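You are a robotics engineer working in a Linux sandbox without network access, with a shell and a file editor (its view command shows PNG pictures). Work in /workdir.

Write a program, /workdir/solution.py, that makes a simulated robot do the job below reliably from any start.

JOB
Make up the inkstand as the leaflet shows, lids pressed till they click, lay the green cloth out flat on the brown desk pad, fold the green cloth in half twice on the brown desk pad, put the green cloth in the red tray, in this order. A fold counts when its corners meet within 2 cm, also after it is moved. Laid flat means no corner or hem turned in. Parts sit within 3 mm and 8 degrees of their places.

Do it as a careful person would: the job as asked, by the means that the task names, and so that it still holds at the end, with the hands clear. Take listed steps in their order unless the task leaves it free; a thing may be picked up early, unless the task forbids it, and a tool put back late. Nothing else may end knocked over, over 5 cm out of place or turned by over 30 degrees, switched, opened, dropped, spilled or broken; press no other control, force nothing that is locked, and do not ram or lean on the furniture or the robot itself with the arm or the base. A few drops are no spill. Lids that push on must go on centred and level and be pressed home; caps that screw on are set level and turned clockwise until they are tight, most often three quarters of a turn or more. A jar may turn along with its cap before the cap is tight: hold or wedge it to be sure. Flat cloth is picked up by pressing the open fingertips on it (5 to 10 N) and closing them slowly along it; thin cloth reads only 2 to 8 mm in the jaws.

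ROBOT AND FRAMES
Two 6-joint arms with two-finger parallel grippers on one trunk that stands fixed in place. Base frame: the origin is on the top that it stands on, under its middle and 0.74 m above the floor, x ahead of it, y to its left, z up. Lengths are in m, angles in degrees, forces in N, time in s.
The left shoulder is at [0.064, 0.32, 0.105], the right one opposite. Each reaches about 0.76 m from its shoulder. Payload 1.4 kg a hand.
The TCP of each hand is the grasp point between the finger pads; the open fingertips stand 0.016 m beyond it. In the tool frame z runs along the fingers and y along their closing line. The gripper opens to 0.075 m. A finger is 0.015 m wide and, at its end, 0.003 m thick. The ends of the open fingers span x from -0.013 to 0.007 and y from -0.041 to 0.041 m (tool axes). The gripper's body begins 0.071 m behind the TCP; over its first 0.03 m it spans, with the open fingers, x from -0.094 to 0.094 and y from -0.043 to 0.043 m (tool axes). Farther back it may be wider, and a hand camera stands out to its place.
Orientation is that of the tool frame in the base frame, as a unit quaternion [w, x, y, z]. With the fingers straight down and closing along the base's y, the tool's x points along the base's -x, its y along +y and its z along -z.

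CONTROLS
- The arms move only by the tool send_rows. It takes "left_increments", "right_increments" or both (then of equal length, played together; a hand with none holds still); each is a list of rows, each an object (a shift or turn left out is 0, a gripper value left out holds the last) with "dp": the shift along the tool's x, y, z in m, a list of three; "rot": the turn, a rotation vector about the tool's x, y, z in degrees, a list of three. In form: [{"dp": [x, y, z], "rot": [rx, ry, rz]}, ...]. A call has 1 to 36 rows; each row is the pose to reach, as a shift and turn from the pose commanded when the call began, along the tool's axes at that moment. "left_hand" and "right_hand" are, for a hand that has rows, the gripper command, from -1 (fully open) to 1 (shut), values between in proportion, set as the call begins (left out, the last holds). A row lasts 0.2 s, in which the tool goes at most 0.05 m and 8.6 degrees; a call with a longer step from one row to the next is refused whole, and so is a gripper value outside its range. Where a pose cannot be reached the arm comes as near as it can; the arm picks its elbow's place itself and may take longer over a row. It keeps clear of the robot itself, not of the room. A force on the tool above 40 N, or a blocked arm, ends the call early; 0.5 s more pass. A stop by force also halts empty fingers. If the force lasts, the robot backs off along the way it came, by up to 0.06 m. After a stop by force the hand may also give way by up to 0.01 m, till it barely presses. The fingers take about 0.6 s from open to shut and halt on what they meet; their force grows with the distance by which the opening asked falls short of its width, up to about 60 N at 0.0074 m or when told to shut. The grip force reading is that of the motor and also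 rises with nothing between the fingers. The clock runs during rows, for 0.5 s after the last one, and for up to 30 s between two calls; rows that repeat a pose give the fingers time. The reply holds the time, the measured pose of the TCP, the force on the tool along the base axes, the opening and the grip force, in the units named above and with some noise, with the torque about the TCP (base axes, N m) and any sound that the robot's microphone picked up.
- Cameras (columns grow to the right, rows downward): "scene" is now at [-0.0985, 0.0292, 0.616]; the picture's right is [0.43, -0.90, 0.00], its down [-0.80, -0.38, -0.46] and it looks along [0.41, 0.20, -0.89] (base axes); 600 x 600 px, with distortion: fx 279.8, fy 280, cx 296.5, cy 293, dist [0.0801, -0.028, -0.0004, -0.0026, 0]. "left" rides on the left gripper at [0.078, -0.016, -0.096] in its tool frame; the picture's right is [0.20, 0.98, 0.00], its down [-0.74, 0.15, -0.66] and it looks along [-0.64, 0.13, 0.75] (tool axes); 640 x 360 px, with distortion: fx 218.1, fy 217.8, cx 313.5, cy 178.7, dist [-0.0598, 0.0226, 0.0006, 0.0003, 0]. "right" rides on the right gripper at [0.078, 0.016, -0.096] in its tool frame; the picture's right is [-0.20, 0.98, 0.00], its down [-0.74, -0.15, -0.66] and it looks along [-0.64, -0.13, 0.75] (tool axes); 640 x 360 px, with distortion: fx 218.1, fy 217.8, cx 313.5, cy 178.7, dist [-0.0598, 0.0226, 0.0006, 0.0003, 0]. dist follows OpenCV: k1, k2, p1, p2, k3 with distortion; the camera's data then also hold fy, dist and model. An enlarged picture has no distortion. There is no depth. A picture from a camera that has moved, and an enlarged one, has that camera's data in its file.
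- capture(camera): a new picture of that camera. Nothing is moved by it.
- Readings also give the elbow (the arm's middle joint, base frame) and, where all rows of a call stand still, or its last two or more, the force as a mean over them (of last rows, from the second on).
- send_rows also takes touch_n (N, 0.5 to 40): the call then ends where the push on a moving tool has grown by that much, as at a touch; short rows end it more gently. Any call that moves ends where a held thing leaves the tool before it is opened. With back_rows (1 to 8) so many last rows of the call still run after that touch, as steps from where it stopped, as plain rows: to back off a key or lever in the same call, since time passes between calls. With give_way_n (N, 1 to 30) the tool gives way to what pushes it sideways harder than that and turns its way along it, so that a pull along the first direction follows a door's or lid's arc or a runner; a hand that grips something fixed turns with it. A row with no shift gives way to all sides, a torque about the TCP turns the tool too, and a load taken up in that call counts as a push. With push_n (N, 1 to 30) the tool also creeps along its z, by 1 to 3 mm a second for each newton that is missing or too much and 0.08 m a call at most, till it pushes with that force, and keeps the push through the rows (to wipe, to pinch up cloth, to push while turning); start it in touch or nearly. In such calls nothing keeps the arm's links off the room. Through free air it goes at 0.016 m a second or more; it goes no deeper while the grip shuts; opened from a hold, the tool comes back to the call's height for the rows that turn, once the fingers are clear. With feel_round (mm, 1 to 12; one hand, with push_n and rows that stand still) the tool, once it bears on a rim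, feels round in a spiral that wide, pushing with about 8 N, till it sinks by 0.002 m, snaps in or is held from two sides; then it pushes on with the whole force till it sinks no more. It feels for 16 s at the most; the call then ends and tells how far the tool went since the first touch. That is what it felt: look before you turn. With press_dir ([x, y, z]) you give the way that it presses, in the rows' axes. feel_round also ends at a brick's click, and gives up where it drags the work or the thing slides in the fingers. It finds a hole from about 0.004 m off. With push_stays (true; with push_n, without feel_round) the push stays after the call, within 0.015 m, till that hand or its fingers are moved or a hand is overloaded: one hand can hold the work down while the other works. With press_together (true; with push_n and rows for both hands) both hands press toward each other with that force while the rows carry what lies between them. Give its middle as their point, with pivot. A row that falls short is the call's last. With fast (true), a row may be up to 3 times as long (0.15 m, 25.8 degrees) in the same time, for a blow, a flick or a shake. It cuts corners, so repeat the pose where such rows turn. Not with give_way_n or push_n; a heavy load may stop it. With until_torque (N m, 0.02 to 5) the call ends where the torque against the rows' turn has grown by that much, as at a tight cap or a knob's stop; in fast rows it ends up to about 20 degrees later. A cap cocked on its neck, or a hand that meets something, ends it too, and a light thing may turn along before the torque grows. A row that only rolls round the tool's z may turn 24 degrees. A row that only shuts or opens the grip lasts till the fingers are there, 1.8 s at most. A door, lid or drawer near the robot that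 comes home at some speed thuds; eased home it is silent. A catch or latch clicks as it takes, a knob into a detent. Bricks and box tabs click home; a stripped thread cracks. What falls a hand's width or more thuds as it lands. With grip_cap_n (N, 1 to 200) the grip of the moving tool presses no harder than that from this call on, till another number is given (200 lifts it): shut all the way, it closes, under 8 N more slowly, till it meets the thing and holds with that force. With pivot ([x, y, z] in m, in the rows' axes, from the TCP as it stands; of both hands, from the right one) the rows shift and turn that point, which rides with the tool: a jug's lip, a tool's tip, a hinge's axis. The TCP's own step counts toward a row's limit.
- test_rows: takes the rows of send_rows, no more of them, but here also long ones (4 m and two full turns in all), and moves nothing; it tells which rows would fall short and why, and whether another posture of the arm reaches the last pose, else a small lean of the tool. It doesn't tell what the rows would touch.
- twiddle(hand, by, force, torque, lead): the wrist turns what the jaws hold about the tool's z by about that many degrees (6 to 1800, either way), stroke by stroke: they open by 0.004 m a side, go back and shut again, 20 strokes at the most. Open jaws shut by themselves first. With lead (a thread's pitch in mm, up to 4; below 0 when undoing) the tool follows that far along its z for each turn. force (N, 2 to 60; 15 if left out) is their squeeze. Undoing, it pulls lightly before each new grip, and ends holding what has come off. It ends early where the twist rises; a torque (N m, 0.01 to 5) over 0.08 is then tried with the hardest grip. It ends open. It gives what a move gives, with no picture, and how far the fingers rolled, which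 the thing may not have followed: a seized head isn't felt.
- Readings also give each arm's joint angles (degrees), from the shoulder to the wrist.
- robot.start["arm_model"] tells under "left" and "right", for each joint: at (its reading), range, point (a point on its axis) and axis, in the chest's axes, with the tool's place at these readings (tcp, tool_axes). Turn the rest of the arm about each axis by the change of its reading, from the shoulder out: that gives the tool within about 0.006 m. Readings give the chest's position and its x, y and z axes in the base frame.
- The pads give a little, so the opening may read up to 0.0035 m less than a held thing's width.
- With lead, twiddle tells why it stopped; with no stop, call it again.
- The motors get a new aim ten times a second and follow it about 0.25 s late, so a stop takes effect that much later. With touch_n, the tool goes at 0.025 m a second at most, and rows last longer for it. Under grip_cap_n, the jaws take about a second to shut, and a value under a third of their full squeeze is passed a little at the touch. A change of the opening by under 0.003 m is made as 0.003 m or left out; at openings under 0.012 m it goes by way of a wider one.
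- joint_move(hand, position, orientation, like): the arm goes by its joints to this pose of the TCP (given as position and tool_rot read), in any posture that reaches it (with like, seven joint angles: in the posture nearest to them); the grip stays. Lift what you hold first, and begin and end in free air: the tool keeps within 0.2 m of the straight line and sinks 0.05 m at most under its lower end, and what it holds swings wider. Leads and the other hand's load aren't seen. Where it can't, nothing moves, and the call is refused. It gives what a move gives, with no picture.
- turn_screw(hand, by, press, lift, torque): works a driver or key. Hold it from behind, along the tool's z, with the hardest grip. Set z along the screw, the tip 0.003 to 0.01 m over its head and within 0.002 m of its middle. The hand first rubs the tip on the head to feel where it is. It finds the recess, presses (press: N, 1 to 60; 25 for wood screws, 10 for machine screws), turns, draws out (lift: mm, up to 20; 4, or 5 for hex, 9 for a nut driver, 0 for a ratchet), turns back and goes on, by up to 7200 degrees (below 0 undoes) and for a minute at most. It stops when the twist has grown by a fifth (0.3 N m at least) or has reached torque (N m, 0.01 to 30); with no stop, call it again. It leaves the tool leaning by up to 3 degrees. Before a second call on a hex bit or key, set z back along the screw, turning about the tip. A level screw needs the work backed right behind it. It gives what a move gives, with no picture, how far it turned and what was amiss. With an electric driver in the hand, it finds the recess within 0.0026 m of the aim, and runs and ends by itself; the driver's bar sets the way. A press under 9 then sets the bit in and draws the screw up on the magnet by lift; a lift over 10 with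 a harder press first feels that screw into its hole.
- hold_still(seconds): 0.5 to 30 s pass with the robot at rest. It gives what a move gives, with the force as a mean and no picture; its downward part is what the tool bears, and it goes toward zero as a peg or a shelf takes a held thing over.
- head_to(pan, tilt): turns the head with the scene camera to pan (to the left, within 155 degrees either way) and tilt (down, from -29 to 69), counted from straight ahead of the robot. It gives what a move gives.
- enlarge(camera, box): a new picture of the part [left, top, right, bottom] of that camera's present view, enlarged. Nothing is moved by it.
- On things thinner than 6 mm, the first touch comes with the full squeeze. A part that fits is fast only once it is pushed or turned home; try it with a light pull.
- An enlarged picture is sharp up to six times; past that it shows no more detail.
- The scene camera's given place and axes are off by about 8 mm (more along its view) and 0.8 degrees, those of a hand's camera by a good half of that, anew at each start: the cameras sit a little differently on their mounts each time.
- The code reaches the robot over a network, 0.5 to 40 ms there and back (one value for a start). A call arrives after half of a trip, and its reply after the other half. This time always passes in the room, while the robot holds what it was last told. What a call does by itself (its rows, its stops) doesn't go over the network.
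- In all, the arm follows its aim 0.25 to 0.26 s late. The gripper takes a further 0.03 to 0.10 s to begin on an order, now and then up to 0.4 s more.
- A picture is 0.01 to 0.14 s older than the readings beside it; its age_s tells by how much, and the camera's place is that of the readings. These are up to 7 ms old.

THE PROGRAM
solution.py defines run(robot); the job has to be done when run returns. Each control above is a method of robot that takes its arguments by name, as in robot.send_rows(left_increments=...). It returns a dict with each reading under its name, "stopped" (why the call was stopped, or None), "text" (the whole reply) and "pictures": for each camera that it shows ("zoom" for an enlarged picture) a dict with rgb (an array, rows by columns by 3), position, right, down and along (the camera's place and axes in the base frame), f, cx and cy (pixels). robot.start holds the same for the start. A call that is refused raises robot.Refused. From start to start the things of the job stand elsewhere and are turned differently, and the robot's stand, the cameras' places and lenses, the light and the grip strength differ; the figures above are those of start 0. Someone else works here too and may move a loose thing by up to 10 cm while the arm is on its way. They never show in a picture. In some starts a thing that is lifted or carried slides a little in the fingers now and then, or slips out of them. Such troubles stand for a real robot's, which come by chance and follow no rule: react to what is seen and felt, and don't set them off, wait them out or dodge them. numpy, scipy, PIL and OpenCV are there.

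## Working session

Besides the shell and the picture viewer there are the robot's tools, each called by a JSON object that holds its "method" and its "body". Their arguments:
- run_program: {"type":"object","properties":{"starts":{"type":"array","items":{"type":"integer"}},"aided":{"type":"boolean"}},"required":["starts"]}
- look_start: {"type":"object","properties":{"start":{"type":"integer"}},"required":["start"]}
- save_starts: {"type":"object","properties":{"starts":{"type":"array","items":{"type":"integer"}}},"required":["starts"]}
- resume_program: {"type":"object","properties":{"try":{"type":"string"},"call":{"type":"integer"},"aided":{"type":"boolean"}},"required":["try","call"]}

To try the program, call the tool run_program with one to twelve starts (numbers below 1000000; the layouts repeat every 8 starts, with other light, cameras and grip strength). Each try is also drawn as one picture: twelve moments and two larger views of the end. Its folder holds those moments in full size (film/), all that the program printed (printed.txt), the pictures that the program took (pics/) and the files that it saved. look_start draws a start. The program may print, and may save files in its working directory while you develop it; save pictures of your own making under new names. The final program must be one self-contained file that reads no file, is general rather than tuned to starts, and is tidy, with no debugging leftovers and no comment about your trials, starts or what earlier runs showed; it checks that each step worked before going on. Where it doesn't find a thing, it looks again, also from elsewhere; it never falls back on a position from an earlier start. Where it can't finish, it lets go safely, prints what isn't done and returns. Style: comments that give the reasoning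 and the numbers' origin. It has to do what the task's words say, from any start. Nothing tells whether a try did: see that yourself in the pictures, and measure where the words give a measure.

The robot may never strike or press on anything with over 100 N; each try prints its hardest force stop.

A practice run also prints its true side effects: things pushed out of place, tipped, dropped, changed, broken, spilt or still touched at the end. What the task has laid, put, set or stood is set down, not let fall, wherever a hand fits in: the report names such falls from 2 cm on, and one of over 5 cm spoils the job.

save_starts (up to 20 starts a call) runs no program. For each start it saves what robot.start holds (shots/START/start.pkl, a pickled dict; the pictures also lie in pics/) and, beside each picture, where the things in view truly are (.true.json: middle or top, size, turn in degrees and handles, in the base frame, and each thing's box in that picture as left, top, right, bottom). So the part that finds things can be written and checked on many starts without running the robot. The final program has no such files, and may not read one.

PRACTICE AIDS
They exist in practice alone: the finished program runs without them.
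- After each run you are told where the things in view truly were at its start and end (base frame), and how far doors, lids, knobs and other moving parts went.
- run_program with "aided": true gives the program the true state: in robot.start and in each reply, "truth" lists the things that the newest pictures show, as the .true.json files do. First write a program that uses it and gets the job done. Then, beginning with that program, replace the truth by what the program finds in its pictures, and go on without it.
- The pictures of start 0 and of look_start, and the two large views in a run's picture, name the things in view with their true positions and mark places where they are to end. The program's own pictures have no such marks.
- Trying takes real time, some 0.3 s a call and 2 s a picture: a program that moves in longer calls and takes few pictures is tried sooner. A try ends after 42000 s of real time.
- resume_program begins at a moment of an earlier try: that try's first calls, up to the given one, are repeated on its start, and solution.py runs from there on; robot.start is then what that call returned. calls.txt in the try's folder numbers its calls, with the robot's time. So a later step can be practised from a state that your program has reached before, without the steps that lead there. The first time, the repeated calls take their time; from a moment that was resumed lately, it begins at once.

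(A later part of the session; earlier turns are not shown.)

```bash
cd /workdir && cat tools/sum.sh; ls runs/107_start*/ | grep -v "^d[0-9]\|^mark" | head -30; sed -n '/^def do_job/,$p' solution.py
```

```text
#!/bin/bash
cd /workdir/runs; for d in $1_start*; do echo "== ${d##*start} $(grep -c 'MARK spread' $d/log.txt) rounds; $(grep -E 'MARK (ink|flat[0-9])$' $d/log.txt | sed 's/MARK //' | tr '\n' ' ') $(tail -1 $d/log.txt | cut -d']' -f1)"; grep -E "TROUBLE|FAILED" $d/log.txt | sed "s/TROUBLE //; s/'//g; s/, play\]/]/; s/; the commanded pose is now the measured one//" | cut -c1-130 | head -${2:-12}; done
runs/107_start72/:
calls.txt
film.png
log.txt
printed.txt
solution.py

runs/107_start73/:
calls.txt
film.png
log.txt
printed.txt
solution.py

runs/107_start74/:
calls.txt
film.png
log.txt
printed.txt
solution.py

runs/107_start75/:
calls.txt
film.png
log.txt
printed.txt
solution.py

runs/107_start76/:
calls.txt
def do_job(rig, steps):
    """Do the steps in their order, and keep in steps those that are still to do."""
    calibrate(rig)
    Inkstand(rig).make_up()
    cloth_steps = steps[1:]
    rig.brink = find_brink(rig)
    for tries_left in range(7, -1, -1):
        try:
            steps[:] = cloth_steps
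            find_tray(rig)
            spread_out(rig)
            steps.pop(0)
            turn_round(rig, fold_once(rig), [0, 0.11], -90, [rig.brink - 0.19, lane(rig) - 0.03])
            turn_round(rig, fold_again(rig), [0.044, 0.044], 90, [rig.brink - 0.13, lane(rig) - 0.04])
            steps.pop(0)
            stow(rig)
            steps.pop(0)
            return
        except MISHAPS:
            if not tries_left:
                raise
            put_down(rig)


def run(robot):
    rig = Rig(robot)
    steps = ['make up the inkstand', 'lay the cloth out flat', 'fold the cloth twice', 'put the cloth in the tray']
    try:
        do_job(rig, steps)
    except MISHAPS as trouble:
        print('Not done: %s (%s).' % (', '.join(steps), trouble))
        put_down(rig) if rig.brink else withdraw(rig, rig.arms)
```

{"method": "run_program", "body": {"starts": [200,201,202,203,204,205,206,207,208,209,210,211]}}

```text
start 200: the program ran to its end; ended at 909 s after 492 calls; force stops 0; side effects: none; picture: runs/116_start200/film.png
truly, at the start (base frame, m): inkstand base middle [0.11, 0.538, 0.015], turned 94.0 degrees; inkwell middle [0.278, 0.631, 0.027], turned 97.0 degrees; pen socket middle [0.374, 0.525, 0.022], turned 92.0 degrees; desk pen middle [0.354, 0.474, 0.066], turned 92.0 degrees; inkwell middle [0.349, 0.634, 0.027], turned 88.0 degrees; pen socket middle [0.259, 0.522, 0.022], turned 92.0 degrees; desk pen middle [0.285, 0.472, 0.066], turned 92.0 degrees; sand shaker middle [0.317, 0.524, 0.028], turned 92.0 degrees; inkwell lid middle [0.351, 0.574, 0.015], turned 92.0 degrees; inkwell lid middle [0.279, 0.571, 0.015], turned 92.0 degrees; green cloth middle [0.185, 0.217, 0.025], its own corners [[0.276, 0.157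, 0.006], [0.256, 0.236, 0.001], [0.128, 0.3, 0.001], [0.152, 0.144, 0.001]], 18% lying open; brown desk pad top [0.2, 0.215, 0.0], turned 90.0 degrees; red tray inside top [0.235, -0.137, 0.005], turned 90.0 degrees; inkstand leaflet middle [-0.139, 0.569, 0.133], turned 78.0 degrees; red tray middle [0.235, -0.137, 0.011], turned 90.0 degrees; inkstand parts tray middle [0.316, 0.558, 0.019], turned 92.0 degrees
truly, at the end (base frame, m): inkstand base middle [0.11, 0.538, 0.015], turned 94.0 degrees; inkwell middle [0.114, 0.49, 0.034], turned 94.0 degrees; pen socket middle [0.104, 0.637, 0.029], turned 107.0 degrees; desk pen middle [0.116, 0.441, 0.079], turned 148.0 degrees; inkwell middle [0.107, 0.586, 0.034], turned 94.0 degrees; pen socket middle [0.116, 0.441, 0.029], turned 111.0 degrees; desk pen middle [0.104, 0.637, 0.079], turned 137.0 degrees; sand shaker middle [0.11, 0.539, 0.035], turned 87.0 degrees; inkwell lid middle [0.107, 0.586, 0.056], turned 168.0 degrees; inkwell lid middle [0.114, 0.49, 0.056], turned 154.0 degrees; green cloth middle [0.261, -0.14, 0.01], its own corners [[0.331, -0.218, 0.007], [0.33, -0.214, 0.006], [0.336, -0.212, 0.008], [0.336, -0.213, 0.007]], 26% lying open; brown desk pad top [0.2, 0.215, 0.0], turned 90.0 degrees; red tray inside top [0.235, -0.137, 0.005], turned 90.0 degrees; inkstand parts tray middle [0.316, 0.557, 0.019], turned 92.0 degrees; red tray middle [0.235, -0.137, 0.011], turned 90.0 degrees

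start 201: the program ran to its end; ended at 965 s after 514 calls; force stops 0; side effects: none; picture: runs/116_start201/film.png
truly, at the start (base frame, m): inkstand base middle [0.113, 0.559, 0.015], turned 86.0 degrees; inkwell middle [0.294, 0.633, 0.027], turned 88.0 degrees; pen socket middle [0.374, 0.513, 0.022], turned 83.0 degrees; desk pen middle [0.346, 0.465, 0.066], turned 83.0 degrees; inkwell middle [0.366, 0.624, 0.027], turned 79.0 degrees; pen socket middle [0.26, 0.527, 0.022], turned 83.0 degrees; desk pen middle [0.275, 0.474, 0.066], turned 83.0 degrees; sand shaker middle [0.317, 0.52, 0.028], turned 83.0 degrees; inkwell lid middle [0.358, 0.564, 0.015], turned 83.0 degrees; inkwell lid middle [0.287, 0.573, 0.015], turned 83.0 degrees; green cloth middle [0.185, 0.217, 0.025], its own corners [[0.276, 0.157, 0.006], [0.256, 0.236, 0.001], [0.128, 0.3, 0.001], [0.152, 0.144, 0.001]], 18% lying open; brown desk pad top [0.2, 0.215, 0.0], turned 90.0 degrees; red tray inside top [0.264, -0.156, 0.005], turned 95.0 degrees; red tray middle [0.264, -0.156, 0.011], turned 95.0 degrees; inkstand parts tray middle [0.321, 0.554, 0.019], turned 83.0 degrees; inkstand leaflet middle [-0.153, 0.447, 0.133], turned 82.0 degrees
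truly, at the end (base frame, m): inkstand base middle [0.113, 0.559, 0.015], turned 86.0 degrees; inkwell middle [0.109, 0.512, 0.034], turned 86.0 degrees; pen socket middle [0.12, 0.657, 0.029], turned 91.0 degrees; desk pen middle [0.107, 0.462, 0.079], turned 139.0 degrees; inkwell middle [0.117, 0.606, 0.034], turned 86.0 degrees; pen socket middle [0.107, 0.461, 0.029], turned 128.0 degrees; desk pen middle [0.121, 0.657, 0.079], turned 124.0 degrees; sand shaker middle [0.113, 0.558, 0.035], turned 91.0 degrees; inkwell lid middle [0.109, 0.512, 0.056], turned 170.0 degrees; inkwell lid middle [0.117, 0.606, 0.056], turned 153.0 degrees; green cloth middle [0.287, -0.157, 0.012], its own corners [[0.356, -0.227, 0.006], [0.363, -0.225, 0.006], [0.364, -0.222, 0.009], [0.36, -0.221, 0.006]], 24% lying open; brown desk pad top [0.2, 0.215, 0.0], turned 90.0 degrees; red tray inside top [0.264, -0.158, 0.005], turned 95.0 degrees; red tray middle [0.264, -0.158, 0.011], turned 95.0 degrees; inkstand parts tray middle [0.321, 0.554, 0.019], turned 83.0 degrees

start 202: the program ran to its end; ended at 11235 s after 5988 calls; force stops 0; side effects: none; picture: runs/116_start202/film.png
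truly, at the start (base frame, m): inkstand base middle [0.108, 0.549, 0.015], turned 91.0 degrees; inkwell middle [0.267, 0.623, 0.027], turned 97.0 degrees; pen socket middle [0.364, 0.516, 0.022], turned 92.0 degrees; desk pen middle [0.344, 0.465, 0.066], turned 92.0 degrees; inkwell middle [0.339, 0.625, 0.027], turned 88.0 degrees; pen socket middle [0.249, 0.513, 0.022], turned 92.0 degrees; desk pen middle [0.272, 0.463, 0.066], turned 92.0 degrees; sand shaker middle [0.307, 0.515, 0.028], turned 92.0 degrees; inkwell lid middle [0.341, 0.565, 0.015], turned 92.0 degrees; inkwell lid middle [0.269, 0.563, 0.015], turned 92.0 degrees; green cloth middle [0.185, 0.217, 0.025], its own corners [[0.276, 0.157, 0.006], [0.256, 0.236, 0.001], [0.128, 0.3, 0.001], [0.152, 0.144, 0.001]], 18% lying open; brown desk pad top [0.2, 0.215, 0.0], turned 90.0 degrees; red tray inside top [0.275, -0.128, 0.005], turned 69.0 degrees; red tray middle [0.275, -0.128, 0.011], turned 69.0 degrees; inkstand leaflet middle [-0.145, 0.495, 0.133], turned 89.0 degrees; inkstand parts tray middle [0.306, 0.549, 0.019], turned 92.0 degrees
truly, at the end (base frame, m): inkstand base middle [0.108, 0.549, 0.015], turned 91.0 degrees; inkwell middle [0.11, 0.501, 0.034], turned 91.0 degrees; pen socket middle [0.106, 0.648, 0.029], turned 90.0 degrees; desk pen middle [0.111, 0.452, 0.079], turned 154.0 degrees; inkwell middle [0.108, 0.596, 0.034], turned 91.0 degrees; pen socket middle [0.111, 0.452, 0.029], turned 122.0 degrees; desk pen middle [0.104, 0.647, 0.079], turned 134.0 degrees; sand shaker middle [0.109, 0.548, 0.035], turned 99.0 degrees; inkwell lid middle [0.108, 0.596, 0.056], turned 119.0 degrees; inkwell lid middle [0.11, 0.501, 0.056], turned 156.0 degrees; green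 cloth middle [0.308, 0.2, 0.002], its own corners [[0.458, 0.358, -0.004], [0.155, 0.332, 0.014], [0.153, 0.051, 0.014], [0.459, 0.054, 0.006]], 94% lying open; brown desk pad top [0.2, 0.215, 0.0], turned 90.0 degrees; red tray inside top [0.275, -0.128, 0.005], turned 69.0 degrees; red tray middle [0.275, -0.128, 0.011], turned 69.0 degrees; inkstand parts tray middle [0.306, 0.548, 0.019], turned 92.0 degrees
Not done: fold the cloth twice, put the cloth in the tray (a hand does not hold the cloth).

start 203: the program ran to its end; ended at 1429 s after 721 calls; force stops 0; side effects: none; picture: runs/116_start203/film.png
truly, at the start (base frame, m): inkstand base middle [0.092, 0.551, 0.015], turned 105.0 degrees; inkwell middle [0.281, 0.644, 0.027], turned 92.0 degrees; pen socket middle [0.368, 0.53, 0.022], turned 87.0 degrees; desk pen middle [0.344, 0.481, 0.066], turned 87.0 degrees; inkwell middle [0.353, 0.64, 0.027], turned 83.0 degrees; pen socket middle [0.253, 0.537, 0.022], turned 87.0 degrees; desk pen middle [0.271, 0.487, 0.066], turned 86.0 degrees; sand shaker middle [0.311, 0.534, 0.028], turned 87.0 degrees; inkwell lid middle [0.349, 0.581, 0.015], turned 87.0 degrees; inkwell lid middle [0.278, 0.584, 0.015], turned 87.0 degrees; green cloth middle [0.185, 0.217, 0.025], its own corners [[0.276, 0.157, 0.006], [0.256, 0.236, 0.001], [0.128, 0.3, 0.001], [0.152, 0.144, 0.001]], 18% lying open; brown desk pad top [0.2, 0.215, 0.0], turned 90.0 degrees; red tray inside top [0.245, -0.132, 0.005], turned 84.0 degrees; inkstand parts tray middle [0.313, 0.568, 0.019], turned 87.0 degrees; red tray middle [0.245, -0.132, 0.011], turned 84.0 degrees; inkstand leaflet middle [-0.14, 0.514, 0.133], turned 88.0 degrees
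truly, at the end (base frame, m): inkstand base middle [0.092, 0.551, 0.015], turned 105.0 degrees; inkwell middle [0.105, 0.504, 0.034], turned 105.0 degrees; pen socket middle [0.067, 0.646, 0.029], turned 109.0 degrees; desk pen middle [0.118, 0.457, 0.079], turned 143.0 degrees; inkwell middle [0.08, 0.597, 0.034], turned 105.0 degrees; pen socket middle [0.118, 0.456, 0.029], turned 122.0 degrees; desk pen middle [0.068, 0.646, 0.079], turned 132.0 degrees; sand shaker middle [0.092, 0.55, 0.035], turned 115.0 degrees; inkwell lid middle [0.08, 0.597, 0.056], turned 177.0 degrees; inkwell lid middle [0.105, 0.504, 0.056], turned 151.0 degrees; green cloth middle [0.264, -0.137, 0.01], its own corners [[0.331, -0.215, 0.006], [0.336, -0.214, 0.006], [0.331, -0.218, 0.008], [0.331, -0.215, 0.009]], 25% lying open; brown desk pad top [0.2, 0.215, 0.0], turned 90.0 degrees; red tray inside top [0.245, -0.132, 0.005], turned 84.0 degrees; red tray middle [0.245, -0.132, 0.011], turned 84.0 degrees; inkstand parts tray middle [0.313, 0.568, 0.019], turned 87.0 degrees

start 204: the program ran to its end; ended at 2636 s after 1391 calls; force stops 0; side effects: none; picture: runs/116_start204/film.png
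truly, at the start (base frame, m): inkstand base middle [0.097, 0.565, 0.015], turned 79.0 degrees; inkwell middle [0.264, 0.61, 0.027], turned 95.0 degrees; pen socket middle [0.358, 0.501, 0.022], turned 90.0 degrees; desk pen middle [0.336, 0.45, 0.066], turned 90.0 degrees; inkwell middle [0.336, 0.61, 0.027], turned 86.0 degrees; pen socket middle [0.242, 0.501, 0.022], turned 90.0 degrees; desk pen middle [0.264, 0.45, 0.066], turned 90.0 degrees; sand shaker middle [0.3, 0.501, 0.028], turned 90.0 degrees; inkwell lid middle [0.336, 0.55, 0.015], turned 90.0 degrees; inkwell lid middle [0.264, 0.55, 0.015], turned 90.0 degrees; green cloth middle [0.185, 0.217, 0.025], its own corners [[0.276, 0.157, 0.006], [0.256, 0.236, 0.001], [0.128, 0.3, 0.001], [0.152, 0.144, 0.001]], 18% lying open; brown desk pad top [0.2, 0.215, 0.0], turned 90.0 degrees; red tray inside top [0.287, -0.12, 0.005], turned 97.0 degrees; red tray middle [0.287, -0.12, 0.011], turned 97.0 degrees; inkstand leaflet middle [-0.144, 0.504, 0.133], turned 88.0 degrees; inkstand parts tray middle [0.3, 0.535, 0.019], turned 90.0 degrees
truly, at the end (base frame, m): inkstand base middle [0.107, 0.633, 0.015], turned 79.0 degrees; inkwell middle [0.098, 0.585, 0.034], turned 79.0 degrees; pen socket middle [0.126, 0.73, 0.029], turned 102.0 degrees; desk pen middle [0.09, 0.537, 0.079], turned 145.0 degrees; inkwell middle [0.116, 0.681, 0.034], turned 80.0 degrees; pen socket middle [0.09, 0.537, 0.029], turned 114.0 degrees; desk pen middle [0.126, 0.73, 0.079], turned 134.0 degrees; sand shaker middle [0.108, 0.632, 0.035], turned 101.0 degrees; inkwell lid middle [0.116, 0.681, 0.056], turned 149.0 degrees; inkwell lid middle [0.098, 0.585, 0.056], turned 161.0 degrees; green cloth middle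 [0.305, -0.115, 0.011], its own corners [[0.387, -0.18, 0.015], [0.383, -0.183, 0.016], [0.378, -0.183, 0.006], [0.366, -0.172, 0.011]], 25% lying open; brown desk pad top [0.2, 0.215, 0.0], turned 90.0 degrees; red tray inside top [0.287, -0.12, 0.005], turned 97.0 degrees; inkstand parts tray middle [0.3, 0.535, 0.019], turned 90.0 degrees; red tray middle [0.287, -0.12, 0.011], turned 97.0 degrees

start 205: the program ran to its end; ended at 518 s after 279 calls; force stops 0; side effects: none; picture: runs/116_start205/film.png
truly, at the start (base frame, m): inkstand base middle [0.112, 0.537, 0.015], turned 93.0 degrees; inkwell middle [0.264, 0.61, 0.027], turned 95.0 degrees; pen socket middle [0.358, 0.501, 0.022], turned 90.0 degrees; desk pen middle [0.336, 0.45, 0.066], turned 90.0 degrees; inkwell middle [0.336, 0.61, 0.027], turned 86.0 degrees; pen socket middle [0.242, 0.501, 0.022], turned 90.0 degrees; desk pen middle [0.264, 0.45, 0.066], turned 90.0 degrees; sand shaker middle [0.3, 0.501, 0.028], turned 90.0 degrees; inkwell lid middle [0.336, 0.55, 0.015], turned 90.0 degrees; inkwell lid middle [0.264, 0.55, 0.015], turned 90.0 degrees; green cloth middle [0.185, 0.217, 0.025], its own corners [[0.276, 0.157, 0.006], [0.256, 0.236, 0.001], [0.128, 0.3, 0.001], [0.152, 0.144, 0.001]], 18% lying open; brown desk pad top [0.2, 0.215, 0.0], turned 90.0 degrees; red tray inside top [0.273, -0.152, 0.005], turned 83.0 degrees; inkstand parts tray middle [0.3, 0.535, 0.019], turned 90.0 degrees; red tray middle [0.273, -0.152, 0.011], turned 83.0 degrees; inkstand leaflet middle [-0.114, 0.584, 0.133], turned 88.0 degrees
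truly, at the end (base frame, m): inkstand base middle [0.112, 0.537, 0.015], turned 93.0 degrees; inkwell middle [0.116, 0.489, 0.034], turned 93.0 degrees; pen socket middle [0.362, 0.501, 0.022], turned 89.0 degrees; desk pen middle [0.339, 0.45, 0.066], turned 89.0 degrees; inkwell middle [0.109, 0.584, 0.034], turned 93.0 degrees; desk pen middle [0.267, 0.452, 0.066], turned 89.0 degrees; sand shaker middle [0.304, 0.502, 0.028], turned 89.0 degrees; inkwell lid middle [0.109, 0.584, 0.056], turned 138.0 degrees; inkwell lid middle [0.116, 0.489, 0.056], turned 153.0 degrees; green cloth middle [0.185, 0.217, 0.025], its own corners [[0.276, 0.157, 0.006], [0.256, 0.236, 0.001], [0.128, 0.3, 0.001], [0.152, 0.144, 0.001]], 18% lying open; brown desk pad top [0.2, 0.215, 0.0], turned 90.0 degrees; red tray inside top [0.273, -0.152, 0.005], turned 83.0 degrees; red tray middle [0.273, -0.152, 0.011], turned 83.0 degrees; inkstand parts tray middle [0.305, 0.536, 0.019], turned 89.0 degrees
Not done: make up the inkstand, lay the cloth out flat, fold the cloth twice, put the cloth in the tray (the steel socket is not in its place).

start 206: the program ran to its end; ended at 16840 s after 9119 calls; force stops 0; side effects: none; picture: runs/116_start206/film.png
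truly, at the start (base frame, m): inkstand base middle [0.123, 0.567, 0.015], turned 90.0 degrees; inkwell middle [0.281, 0.623, 0.027], turned 93.0 degrees; pen socket middle [0.371, 0.512, 0.022], turned 88.0 degrees; desk pen middle [0.348, 0.461, 0.066], turned 88.0 degrees; inkwell middle [0.353, 0.621, 0.027], turned 84.0 degrees; pen socket middle [0.256, 0.515, 0.022], turned 88.0 degrees; desk pen middle [0.276, 0.463, 0.066], turned 88.0 degrees; sand shaker middle [0.314, 0.513, 0.028], turned 88.0 degrees; inkwell lid middle [0.351, 0.561, 0.015], turned 88.0 degrees; inkwell lid middle [0.279, 0.563, 0.015], turned 88.0 degrees; green cloth middle [0.185, 0.217, 0.025], its own corners [[0.276, 0.157, 0.006], [0.256, 0.236, 0.001], [0.128, 0.3, 0.001], [0.152, 0.144, 0.001]], 18% lying open; brown desk pad top [0.2, 0.215, 0.0], turned 90.0 degrees; red tray inside top [0.269, -0.143, 0.005], turned 74.0 degrees; inkstand parts tray middle [0.315, 0.547, 0.019], turned 88.0 degrees; red tray middle [0.269, -0.143, 0.011], turned 74.0 degrees; inkstand leaflet middle [-0.158, 0.525, 0.133], turned 80.0 degrees
truly, at the end (base frame, m): inkstand base middle [0.123, 0.567, 0.015], turned 90.0 degrees; inkwell middle [0.124, 0.518, 0.034], turned 90.0 degrees; pen socket middle [0.123, 0.665, 0.029], turned 95.0 degrees; desk pen middle [0.125, 0.469, 0.079], turned 128.0 degrees; inkwell middle [0.122, 0.614, 0.034], turned 90.0 degrees; pen socket middle [0.125, 0.469, 0.029], turned 101.0 degrees; desk pen middle [0.124, 0.665, 0.079], turned 130.0 degrees; sand shaker middle [0.123, 0.567, 0.035], turned 94.0 degrees; inkwell lid middle [0.124, 0.518, 0.056], turned 110.0 degrees; inkwell lid middle [0.122, 0.614, 0.056], turned 157.0 degrees; green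 cloth middle [0.318, 0.213, 0.002], its own corners [[0.436, 0.326, 0.003], [0.466, 0.06, 0.001], [0.161, 0.074, 0.014], [0.238, 0.348, 0.015]], 85% lying open; brown desk pad top [0.2, 0.215, 0.0], turned 90.0 degrees; red tray inside top [0.269, -0.145, 0.005], turned 74.0 degrees; red tray middle [0.269, -0.145, 0.011], turned 74.0 degrees; inkstand parts tray middle [0.315, 0.547, 0.019], turned 89.0 degrees
Not done: lay the cloth out flat, fold the cloth twice, put the cloth in the tray (the cloth does not come to lie flat).

start 207: the program ran to its end; ended at 3638 s after 1830 calls; force stops 0; side effects: none; picture: runs/116_start207/film.png
truly, at the start (base frame, m): inkstand base middle [0.102, 0.561, 0.015], turned 79.0 degrees; inkwell middle [0.264, 0.61, 0.027], turned 95.0 degrees; pen socket middle [0.358, 0.501, 0.022], turned 90.0 degrees; desk pen middle [0.336, 0.45, 0.066], turned 90.0 degrees; inkwell middle [0.336, 0.61, 0.027], turned 86.0 degrees; pen socket middle [0.242, 0.501, 0.022], turned 90.0 degrees; desk pen middle [0.264, 0.45, 0.066], turned 90.0 degrees; sand shaker middle [0.3, 0.501, 0.028], turned 90.0 degrees; inkwell lid middle [0.336, 0.55, 0.015], turned 90.0 degrees; inkwell lid middle [0.264, 0.55, 0.015], turned 90.0 degrees; green cloth middle [0.185, 0.217, 0.025], its own corners [[0.276, 0.157, 0.006], [0.256, 0.236, 0.001], [0.128, 0.3, 0.001], [0.152, 0.144, 0.001]], 18% lying open; brown desk pad top [0.2, 0.215, 0.0], turned 90.0 degrees; red tray inside top [0.303, -0.144, 0.005], turned 93.0 degrees; red tray middle [0.303, -0.144, 0.011], turned 93.0 degrees; inkstand parts tray middle [0.3, 0.535, 0.019], turned 90.0 degrees; inkstand leaflet middle [-0.151, 0.446, 0.133], turned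 94.0 degrees
truly, at the end (base frame, m): inkstand base middle [0.102, 0.561, 0.015], turned 79.0 degrees; inkwell middle [0.093, 0.515, 0.034], turned 79.0 degrees; pen socket middle [0.121, 0.657, 0.029], turned 86.0 degrees; desk pen middle [0.083, 0.465, 0.079], turned 151.0 degrees; inkwell middle [0.112, 0.609, 0.034], turned 79.0 degrees; pen socket middle [0.083, 0.465, 0.029], turned 117.0 degrees; desk pen middle [0.121, 0.658, 0.079], turned 133.0 degrees; sand shaker middle [0.102, 0.561, 0.035], turned 100.0 degrees; inkwell lid middle [0.112, 0.609, 0.056], turned 148.0 degrees; inkwell lid middle [0.093, 0.515, 0.056], turned 161.0 degrees; green cloth middle [0.323, -0.147, 0.011], its own corners [[0.401, -0.215, 0.008], [0.403, -0.209, 0.006], [0.397, -0.214, 0.006], [0.399, -0.213, 0.017]], 25% lying open; brown desk pad top [0.2, 0.215, 0.0], turned 90.0 degrees; red tray inside top [0.303, -0.144, 0.005], turned 93.0 degrees; red tray middle [0.303, -0.144, 0.011], turned 93.0 degrees; inkstand parts tray middle [0.3, 0.535, 0.019], turned 90.0 degrees

start 208: the program ran to its end; ended at 978 s after 536 calls; force stops 0; side effects: none; picture: runs/116_start208/film.png
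truly, at the start (base frame, m): inkstand base middle [0.11, 0.538, 0.015], turned 94.0 degrees; inkwell middle [0.278, 0.632, 0.027], turned 97.0 degrees; pen socket middle [0.374, 0.525, 0.022], turned 92.0 degrees; desk pen middle [0.354, 0.474, 0.066], turned 92.0 degrees; inkwell middle [0.349, 0.634, 0.027], turned 88.0 degrees; pen socket middle [0.259, 0.522, 0.022], turned 92.0 degrees; desk pen middle [0.284, 0.474, 0.066], turned 88.0 degrees; sand shaker middle [0.317, 0.524, 0.028], turned 92.0 degrees; inkwell lid middle [0.351, 0.574, 0.015], turned 92.0 degrees; inkwell lid middle [0.279, 0.572, 0.015], turned 92.0 degrees; green cloth middle [0.185, 0.217, 0.025], its own corners [[0.276, 0.157, 0.006], [0.256, 0.236, 0.001], [0.128, 0.3, 0.001], [0.152, 0.144, 0.001]], 18% lying open; brown desk pad top [0.2, 0.215, 0.0], turned 90.0 degrees; red tray inside top [0.235, -0.137, 0.005], turned 90.0 degrees; inkstand leaflet middle [-0.139, 0.569, 0.133], turned 78.0 degrees; red tray middle [0.235, -0.137, 0.011], turned 90.0 degrees; inkstand parts tray middle [0.316, 0.558, 0.019], turned 92.0 degrees
truly, at the end (base frame, m): inkstand base middle [0.11, 0.538, 0.015], turned 94.0 degrees; inkwell middle [0.113, 0.49, 0.034], turned 93.0 degrees; pen socket middle [0.104, 0.637, 0.029], turned 86.0 degrees; desk pen middle [0.117, 0.441, 0.079], turned 159.0 degrees; inkwell middle [0.108, 0.587, 0.034], turned 93.0 degrees; pen socket middle [0.117, 0.441, 0.029], turned 101.0 degrees; desk pen middle [0.104, 0.636, 0.079], turned 132.0 degrees; sand shaker middle [0.111, 0.538, 0.035], turned 98.0 degrees; inkwell lid middle [0.113, 0.49, 0.056], turned 162.0 degrees; inkwell lid middle [0.108, 0.587, 0.056], turned 151.0 degrees; green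 cloth middle [0.253, -0.136, 0.01], its own corners [[0.326, -0.206, 0.006], [0.33, -0.203, 0.006], [0.328, -0.211, 0.007], [0.322, -0.211, 0.008]], 25% lying open; brown desk pad top [0.2, 0.215, 0.0], turned 90.0 degrees; red tray inside top [0.235, -0.137, 0.005], turned 90.0 degrees; inkstand parts tray middle [0.316, 0.558, 0.019], turned 92.0 degrees; red tray middle [0.235, -0.137, 0.011], turned 90.0 degrees

start 209: the program ran to its end; ended at 1030 s after 555 calls; force stops 0; side effects: none; picture: runs/116_start209/film.png
truly, at the start (base frame, m): inkstand base middle [0.113, 0.559, 0.015], turned 86.0 degrees; inkwell middle [0.294, 0.633, 0.027], turned 88.0 degrees; pen socket middle [0.374, 0.513, 0.022], turned 83.0 degrees; desk pen middle [0.346, 0.465, 0.066], turned 83.0 degrees; inkwell middle [0.366, 0.624, 0.027], turned 79.0 degrees; pen socket middle [0.26, 0.527, 0.022], turned 83.0 degrees; desk pen middle [0.273, 0.477, 0.066], turned 82.0 degrees; sand shaker middle [0.317, 0.52, 0.028], turned 83.0 degrees; inkwell lid middle [0.358, 0.564, 0.015], turned 83.0 degrees; inkwell lid middle [0.287, 0.573, 0.015], turned 83.0 degrees; green cloth middle [0.185, 0.217, 0.025], its own corners [[0.276, 0.157, 0.006], [0.256, 0.236, 0.001], [0.128, 0.3, 0.001], [0.152, 0.144, 0.001]], 18% lying open; brown desk pad top [0.2, 0.215, 0.0], turned 90.0 degrees; red tray inside top [0.264, -0.156, 0.005], turned 95.0 degrees; red tray middle [0.264, -0.156, 0.011], turned 95.0 degrees; inkstand parts tray middle [0.321, 0.554, 0.019], turned 83.0 degrees; inkstand leaflet middle [-0.153, 0.447, 0.133], turned 82.0 degrees
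truly, at the end (base frame, m): inkstand base middle [0.113, 0.559, 0.015], turned 86.0 degrees; inkwell middle [0.111, 0.511, 0.034], turned 86.0 degrees; pen socket middle [0.12, 0.658, 0.029], turned 89.0 degrees; desk pen middle [0.107, 0.462, 0.079], turned 141.0 degrees; inkwell middle [0.117, 0.607, 0.034], turned 87.0 degrees; pen socket middle [0.107, 0.462, 0.029], turned 110.0 degrees; desk pen middle [0.12, 0.658, 0.079], turned 123.0 degrees; sand shaker middle [0.113, 0.56, 0.035], turned 102.0 degrees; inkwell lid middle [0.117, 0.607, 0.056], turned 172.0 degrees; inkwell lid middle [0.111, 0.511, 0.056], turned 152.0 degrees; green cloth middle [0.283, -0.155, 0.011], its own corners [[0.361, -0.219, 0.006], [0.362, -0.226, 0.011], [0.36, -0.225, 0.009], [0.361, -0.223, 0.007]], 25% lying open; brown desk pad top [0.2, 0.215, 0.0], turned 90.0 degrees; red tray inside top [0.264, -0.156, 0.005], turned 95.0 degrees; red tray middle [0.264, -0.156, 0.011], turned 95.0 degrees; inkstand parts tray middle [0.321, 0.554, 0.019], turned 83.0 degrees

start 210: the program ran to its end; ended at 1198 s after 647 calls; force stops 0; side effects: none; picture: runs/116_start210/film.png
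truly, at the start (base frame, m): inkstand base middle [0.108, 0.549, 0.015], turned 91.0 degrees; inkwell middle [0.267, 0.623, 0.027], turned 97.0 degrees; pen socket middle [0.364, 0.516, 0.022], turned 92.0 degrees; desk pen middle [0.344, 0.465, 0.066], turned 92.0 degrees; inkwell middle [0.339, 0.625, 0.027], turned 88.0 degrees; pen socket middle [0.249, 0.513, 0.022], turned 92.0 degrees; desk pen middle [0.272, 0.463, 0.066], turned 92.0 degrees; sand shaker middle [0.307, 0.515, 0.028], turned 92.0 degrees; inkwell lid middle [0.341, 0.565, 0.015], turned 92.0 degrees; inkwell lid middle [0.269, 0.563, 0.015], turned 92.0 degrees; green cloth middle [0.185, 0.217, 0.025], its own corners [[0.276, 0.157, 0.006], [0.256, 0.236, 0.001], [0.128, 0.3, 0.001], [0.152, 0.144, 0.001]], 18% lying open; brown desk pad top [0.2, 0.215, 0.0], turned 90.0 degrees; red tray inside top [0.275, -0.128, 0.005], turned 69.0 degrees; red tray middle [0.275, -0.128, 0.011], turned 69.0 degrees; inkstand leaflet middle [-0.145, 0.495, 0.133], turned 89.0 degrees; inkstand parts tray middle [0.306, 0.549, 0.019], turned 92.0 degrees
truly, at the end (base frame, m): inkstand base middle [0.108, 0.549, 0.015], turned 91.0 degrees; inkwell middle [0.109, 0.501, 0.034], turned 91.0 degrees; pen socket middle [0.106, 0.648, 0.029], turned 88.0 degrees; desk pen middle [0.11, 0.452, 0.079], turned 153.0 degrees; inkwell middle [0.107, 0.597, 0.034], turned 92.0 degrees; pen socket middle [0.112, 0.451, 0.029], turned 113.0 degrees; desk pen middle [0.106, 0.648, 0.079], turned 135.0 degrees; sand shaker middle [0.109, 0.548, 0.035], turned 99.0 degrees; inkwell lid middle [0.107, 0.597, 0.056], turned 119.0 degrees; inkwell lid middle [0.109, 0.501, 0.056], turned 116.0 degrees; green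 cloth middle [0.287, -0.137, 0.009], its own corners [[0.329, -0.229, 0.017], [0.327, -0.229, 0.016], [0.33, -0.226, 0.015], [0.335, -0.227, 0.006]], 26% lying open; brown desk pad top [0.2, 0.215, 0.0], turned 90.0 degrees; red tray inside top [0.275, -0.128, 0.005], turned 69.0 degrees; red tray middle [0.275, -0.128, 0.011], turned 69.0 degrees; inkstand parts tray middle [0.306, 0.549, 0.019], turned 92.0 degrees

start 211: the program ran to its end; ended at 1018 s after 545 calls; force stops 0; side effects: none; picture: runs/116_start211/film.png
truly, at the start (base frame, m): inkstand base middle [0.092, 0.551, 0.015], turned 105.0 degrees; inkwell middle [0.281, 0.644, 0.027], turned 92.0 degrees; pen socket middle [0.368, 0.53, 0.022], turned 87.0 degrees; desk pen middle [0.344, 0.481, 0.066], turned 87.0 degrees; inkwell middle [0.353, 0.64, 0.027], turned 83.0 degrees; pen socket middle [0.253, 0.537, 0.022], turned 87.0 degrees; desk pen middle [0.272, 0.485, 0.066], turned 87.0 degrees; sand shaker middle [0.311, 0.534, 0.028], turned 87.0 degrees; inkwell lid middle [0.349, 0.581, 0.015], turned 87.0 degrees; inkwell lid middle [0.278, 0.584, 0.015], turned 87.0 degrees; green cloth middle [0.185, 0.217, 0.025], its own corners [[0.276, 0.157, 0.006], [0.256, 0.236, 0.001], [0.128, 0.3, 0.001], [0.152, 0.144, 0.001]], 18% lying open; brown desk pad top [0.2, 0.215, 0.0], turned 90.0 degrees; red tray inside top [0.245, -0.132, 0.005], turned 84.0 degrees; inkstand parts tray middle [0.313, 0.568, 0.019], turned 87.0 degrees; red tray middle [0.245, -0.132, 0.011], turned 84.0 degrees; inkstand leaflet middle [-0.14, 0.514, 0.133], turned 88.0 degrees
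truly, at the end (base frame, m): inkstand base middle [0.092, 0.551, 0.015], turned 105.0 degrees; inkwell middle [0.105, 0.505, 0.034], turned 104.0 degrees; pen socket middle [0.067, 0.646, 0.029], turned 100.0 degrees; desk pen middle [0.118, 0.457, 0.079], turned 143.0 degrees; inkwell middle [0.081, 0.597, 0.034], turned 105.0 degrees; pen socket middle [0.118, 0.456, 0.029], turned 134.0 degrees; desk pen middle [0.067, 0.647, 0.079], turned 133.0 degrees; sand shaker middle [0.092, 0.551, 0.035], turned 105.0 degrees; inkwell lid middle [0.105, 0.505, 0.056], turned 158.0 degrees; inkwell lid middle [0.081, 0.597, 0.056], turned 159.0 degrees; green cloth middle [0.265, -0.138, 0.01], its own corners [[0.339, -0.206, 0.006], [0.336, -0.21, 0.006], [0.333, -0.216, 0.008], [0.334, -0.215, 0.009]], 26% lying open; brown desk pad top [0.2, 0.215, 0.0], turned 90.0 degrees; red tray inside top [0.245, -0.132, 0.005], turned 84.0 degrees; red tray middle [0.245, -0.132, 0.011], turned 84.0 degrees; inkstand parts tray middle [0.313, 0.567, 0.019], turned 87.0 degrees
```

```bash
cd /workdir; df -h /workdir | tail -1; for s in 202 204 205 206 207; do ls runs/116_start$s/pics | wc -l; done; tail -70 runs/116_start205/calls.txt | cut -c1-170
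```

```text
/dev/vda        252G   21G   61G  26% /
1780
488
220
2744
620
210 370.2 s send_rows
211 370.2 s capture
212 375.5 s send_rows
213 375.6 s capture
214 379.1 s send_rows
215 379.1 s capture
216 386.5 s send_rows
217 386.6 s enlarge
218 391.8 s capture
219 392.1 s enlarge
220 396.4 s send_rows
221 399.2 s send_rows
222 401.1 s send_rows
223 402.4 s send_rows
224 404.6 s send_rows
225 406.4 s send_rows
226 406.4 s capture
227 408.4 s send_rows
228 408.4 s capture
229 410.8 s send_rows
230 410.8 s capture
231 414.9 s send_rows
232 414.9 s capture
233 417.3 s send_rows
234 417.3 s capture
235 421.3 s send_rows
236 421.3 s capture
237 425.3 s send_rows
238 425.3 s capture
239 430.6 s send_rows
240 430.6 s capture
241 434.2 s send_rows
242 434.2 s capture
243 441.6 s send_rows
244 441.6 s enlarge
245 446.5 s capture
246 446.8 s enlarge
247 451.3 s send_rows
248 454.1 s send_rows
249 456.0 s send_rows
250 457.3 s send_rows
251 459.5 s send_rows
252 461.2 s send_rows
253 461.3 s capture
254 463.4 s send_rows
255 463.4 s capture
256 465.8 s send_rows
257 465.8 s capture
258 470.0 s send_rows
259 470.1 s capture
260 472.3 s send_rows
261 472.4 s capture
262 476.3 s send_rows
263 476.3 s capture
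264 480.3 s send_rows
265 480.3 s capture
266 485.6 s send_rows
267 485.6 s capture
268 489.1 s send_rows
269 489.1 s capture
270 497.5 s send_rows
271 497.5 s enlarge
272 502.6 s capture
273 502.9 s enlarge
274 507.3 s send_rows
275 510.0 s send_rows
276 512.0 s send_rows
277 513.3 s send_rows
278 515.5 s send_rows
279 517.8 s send_rows
```

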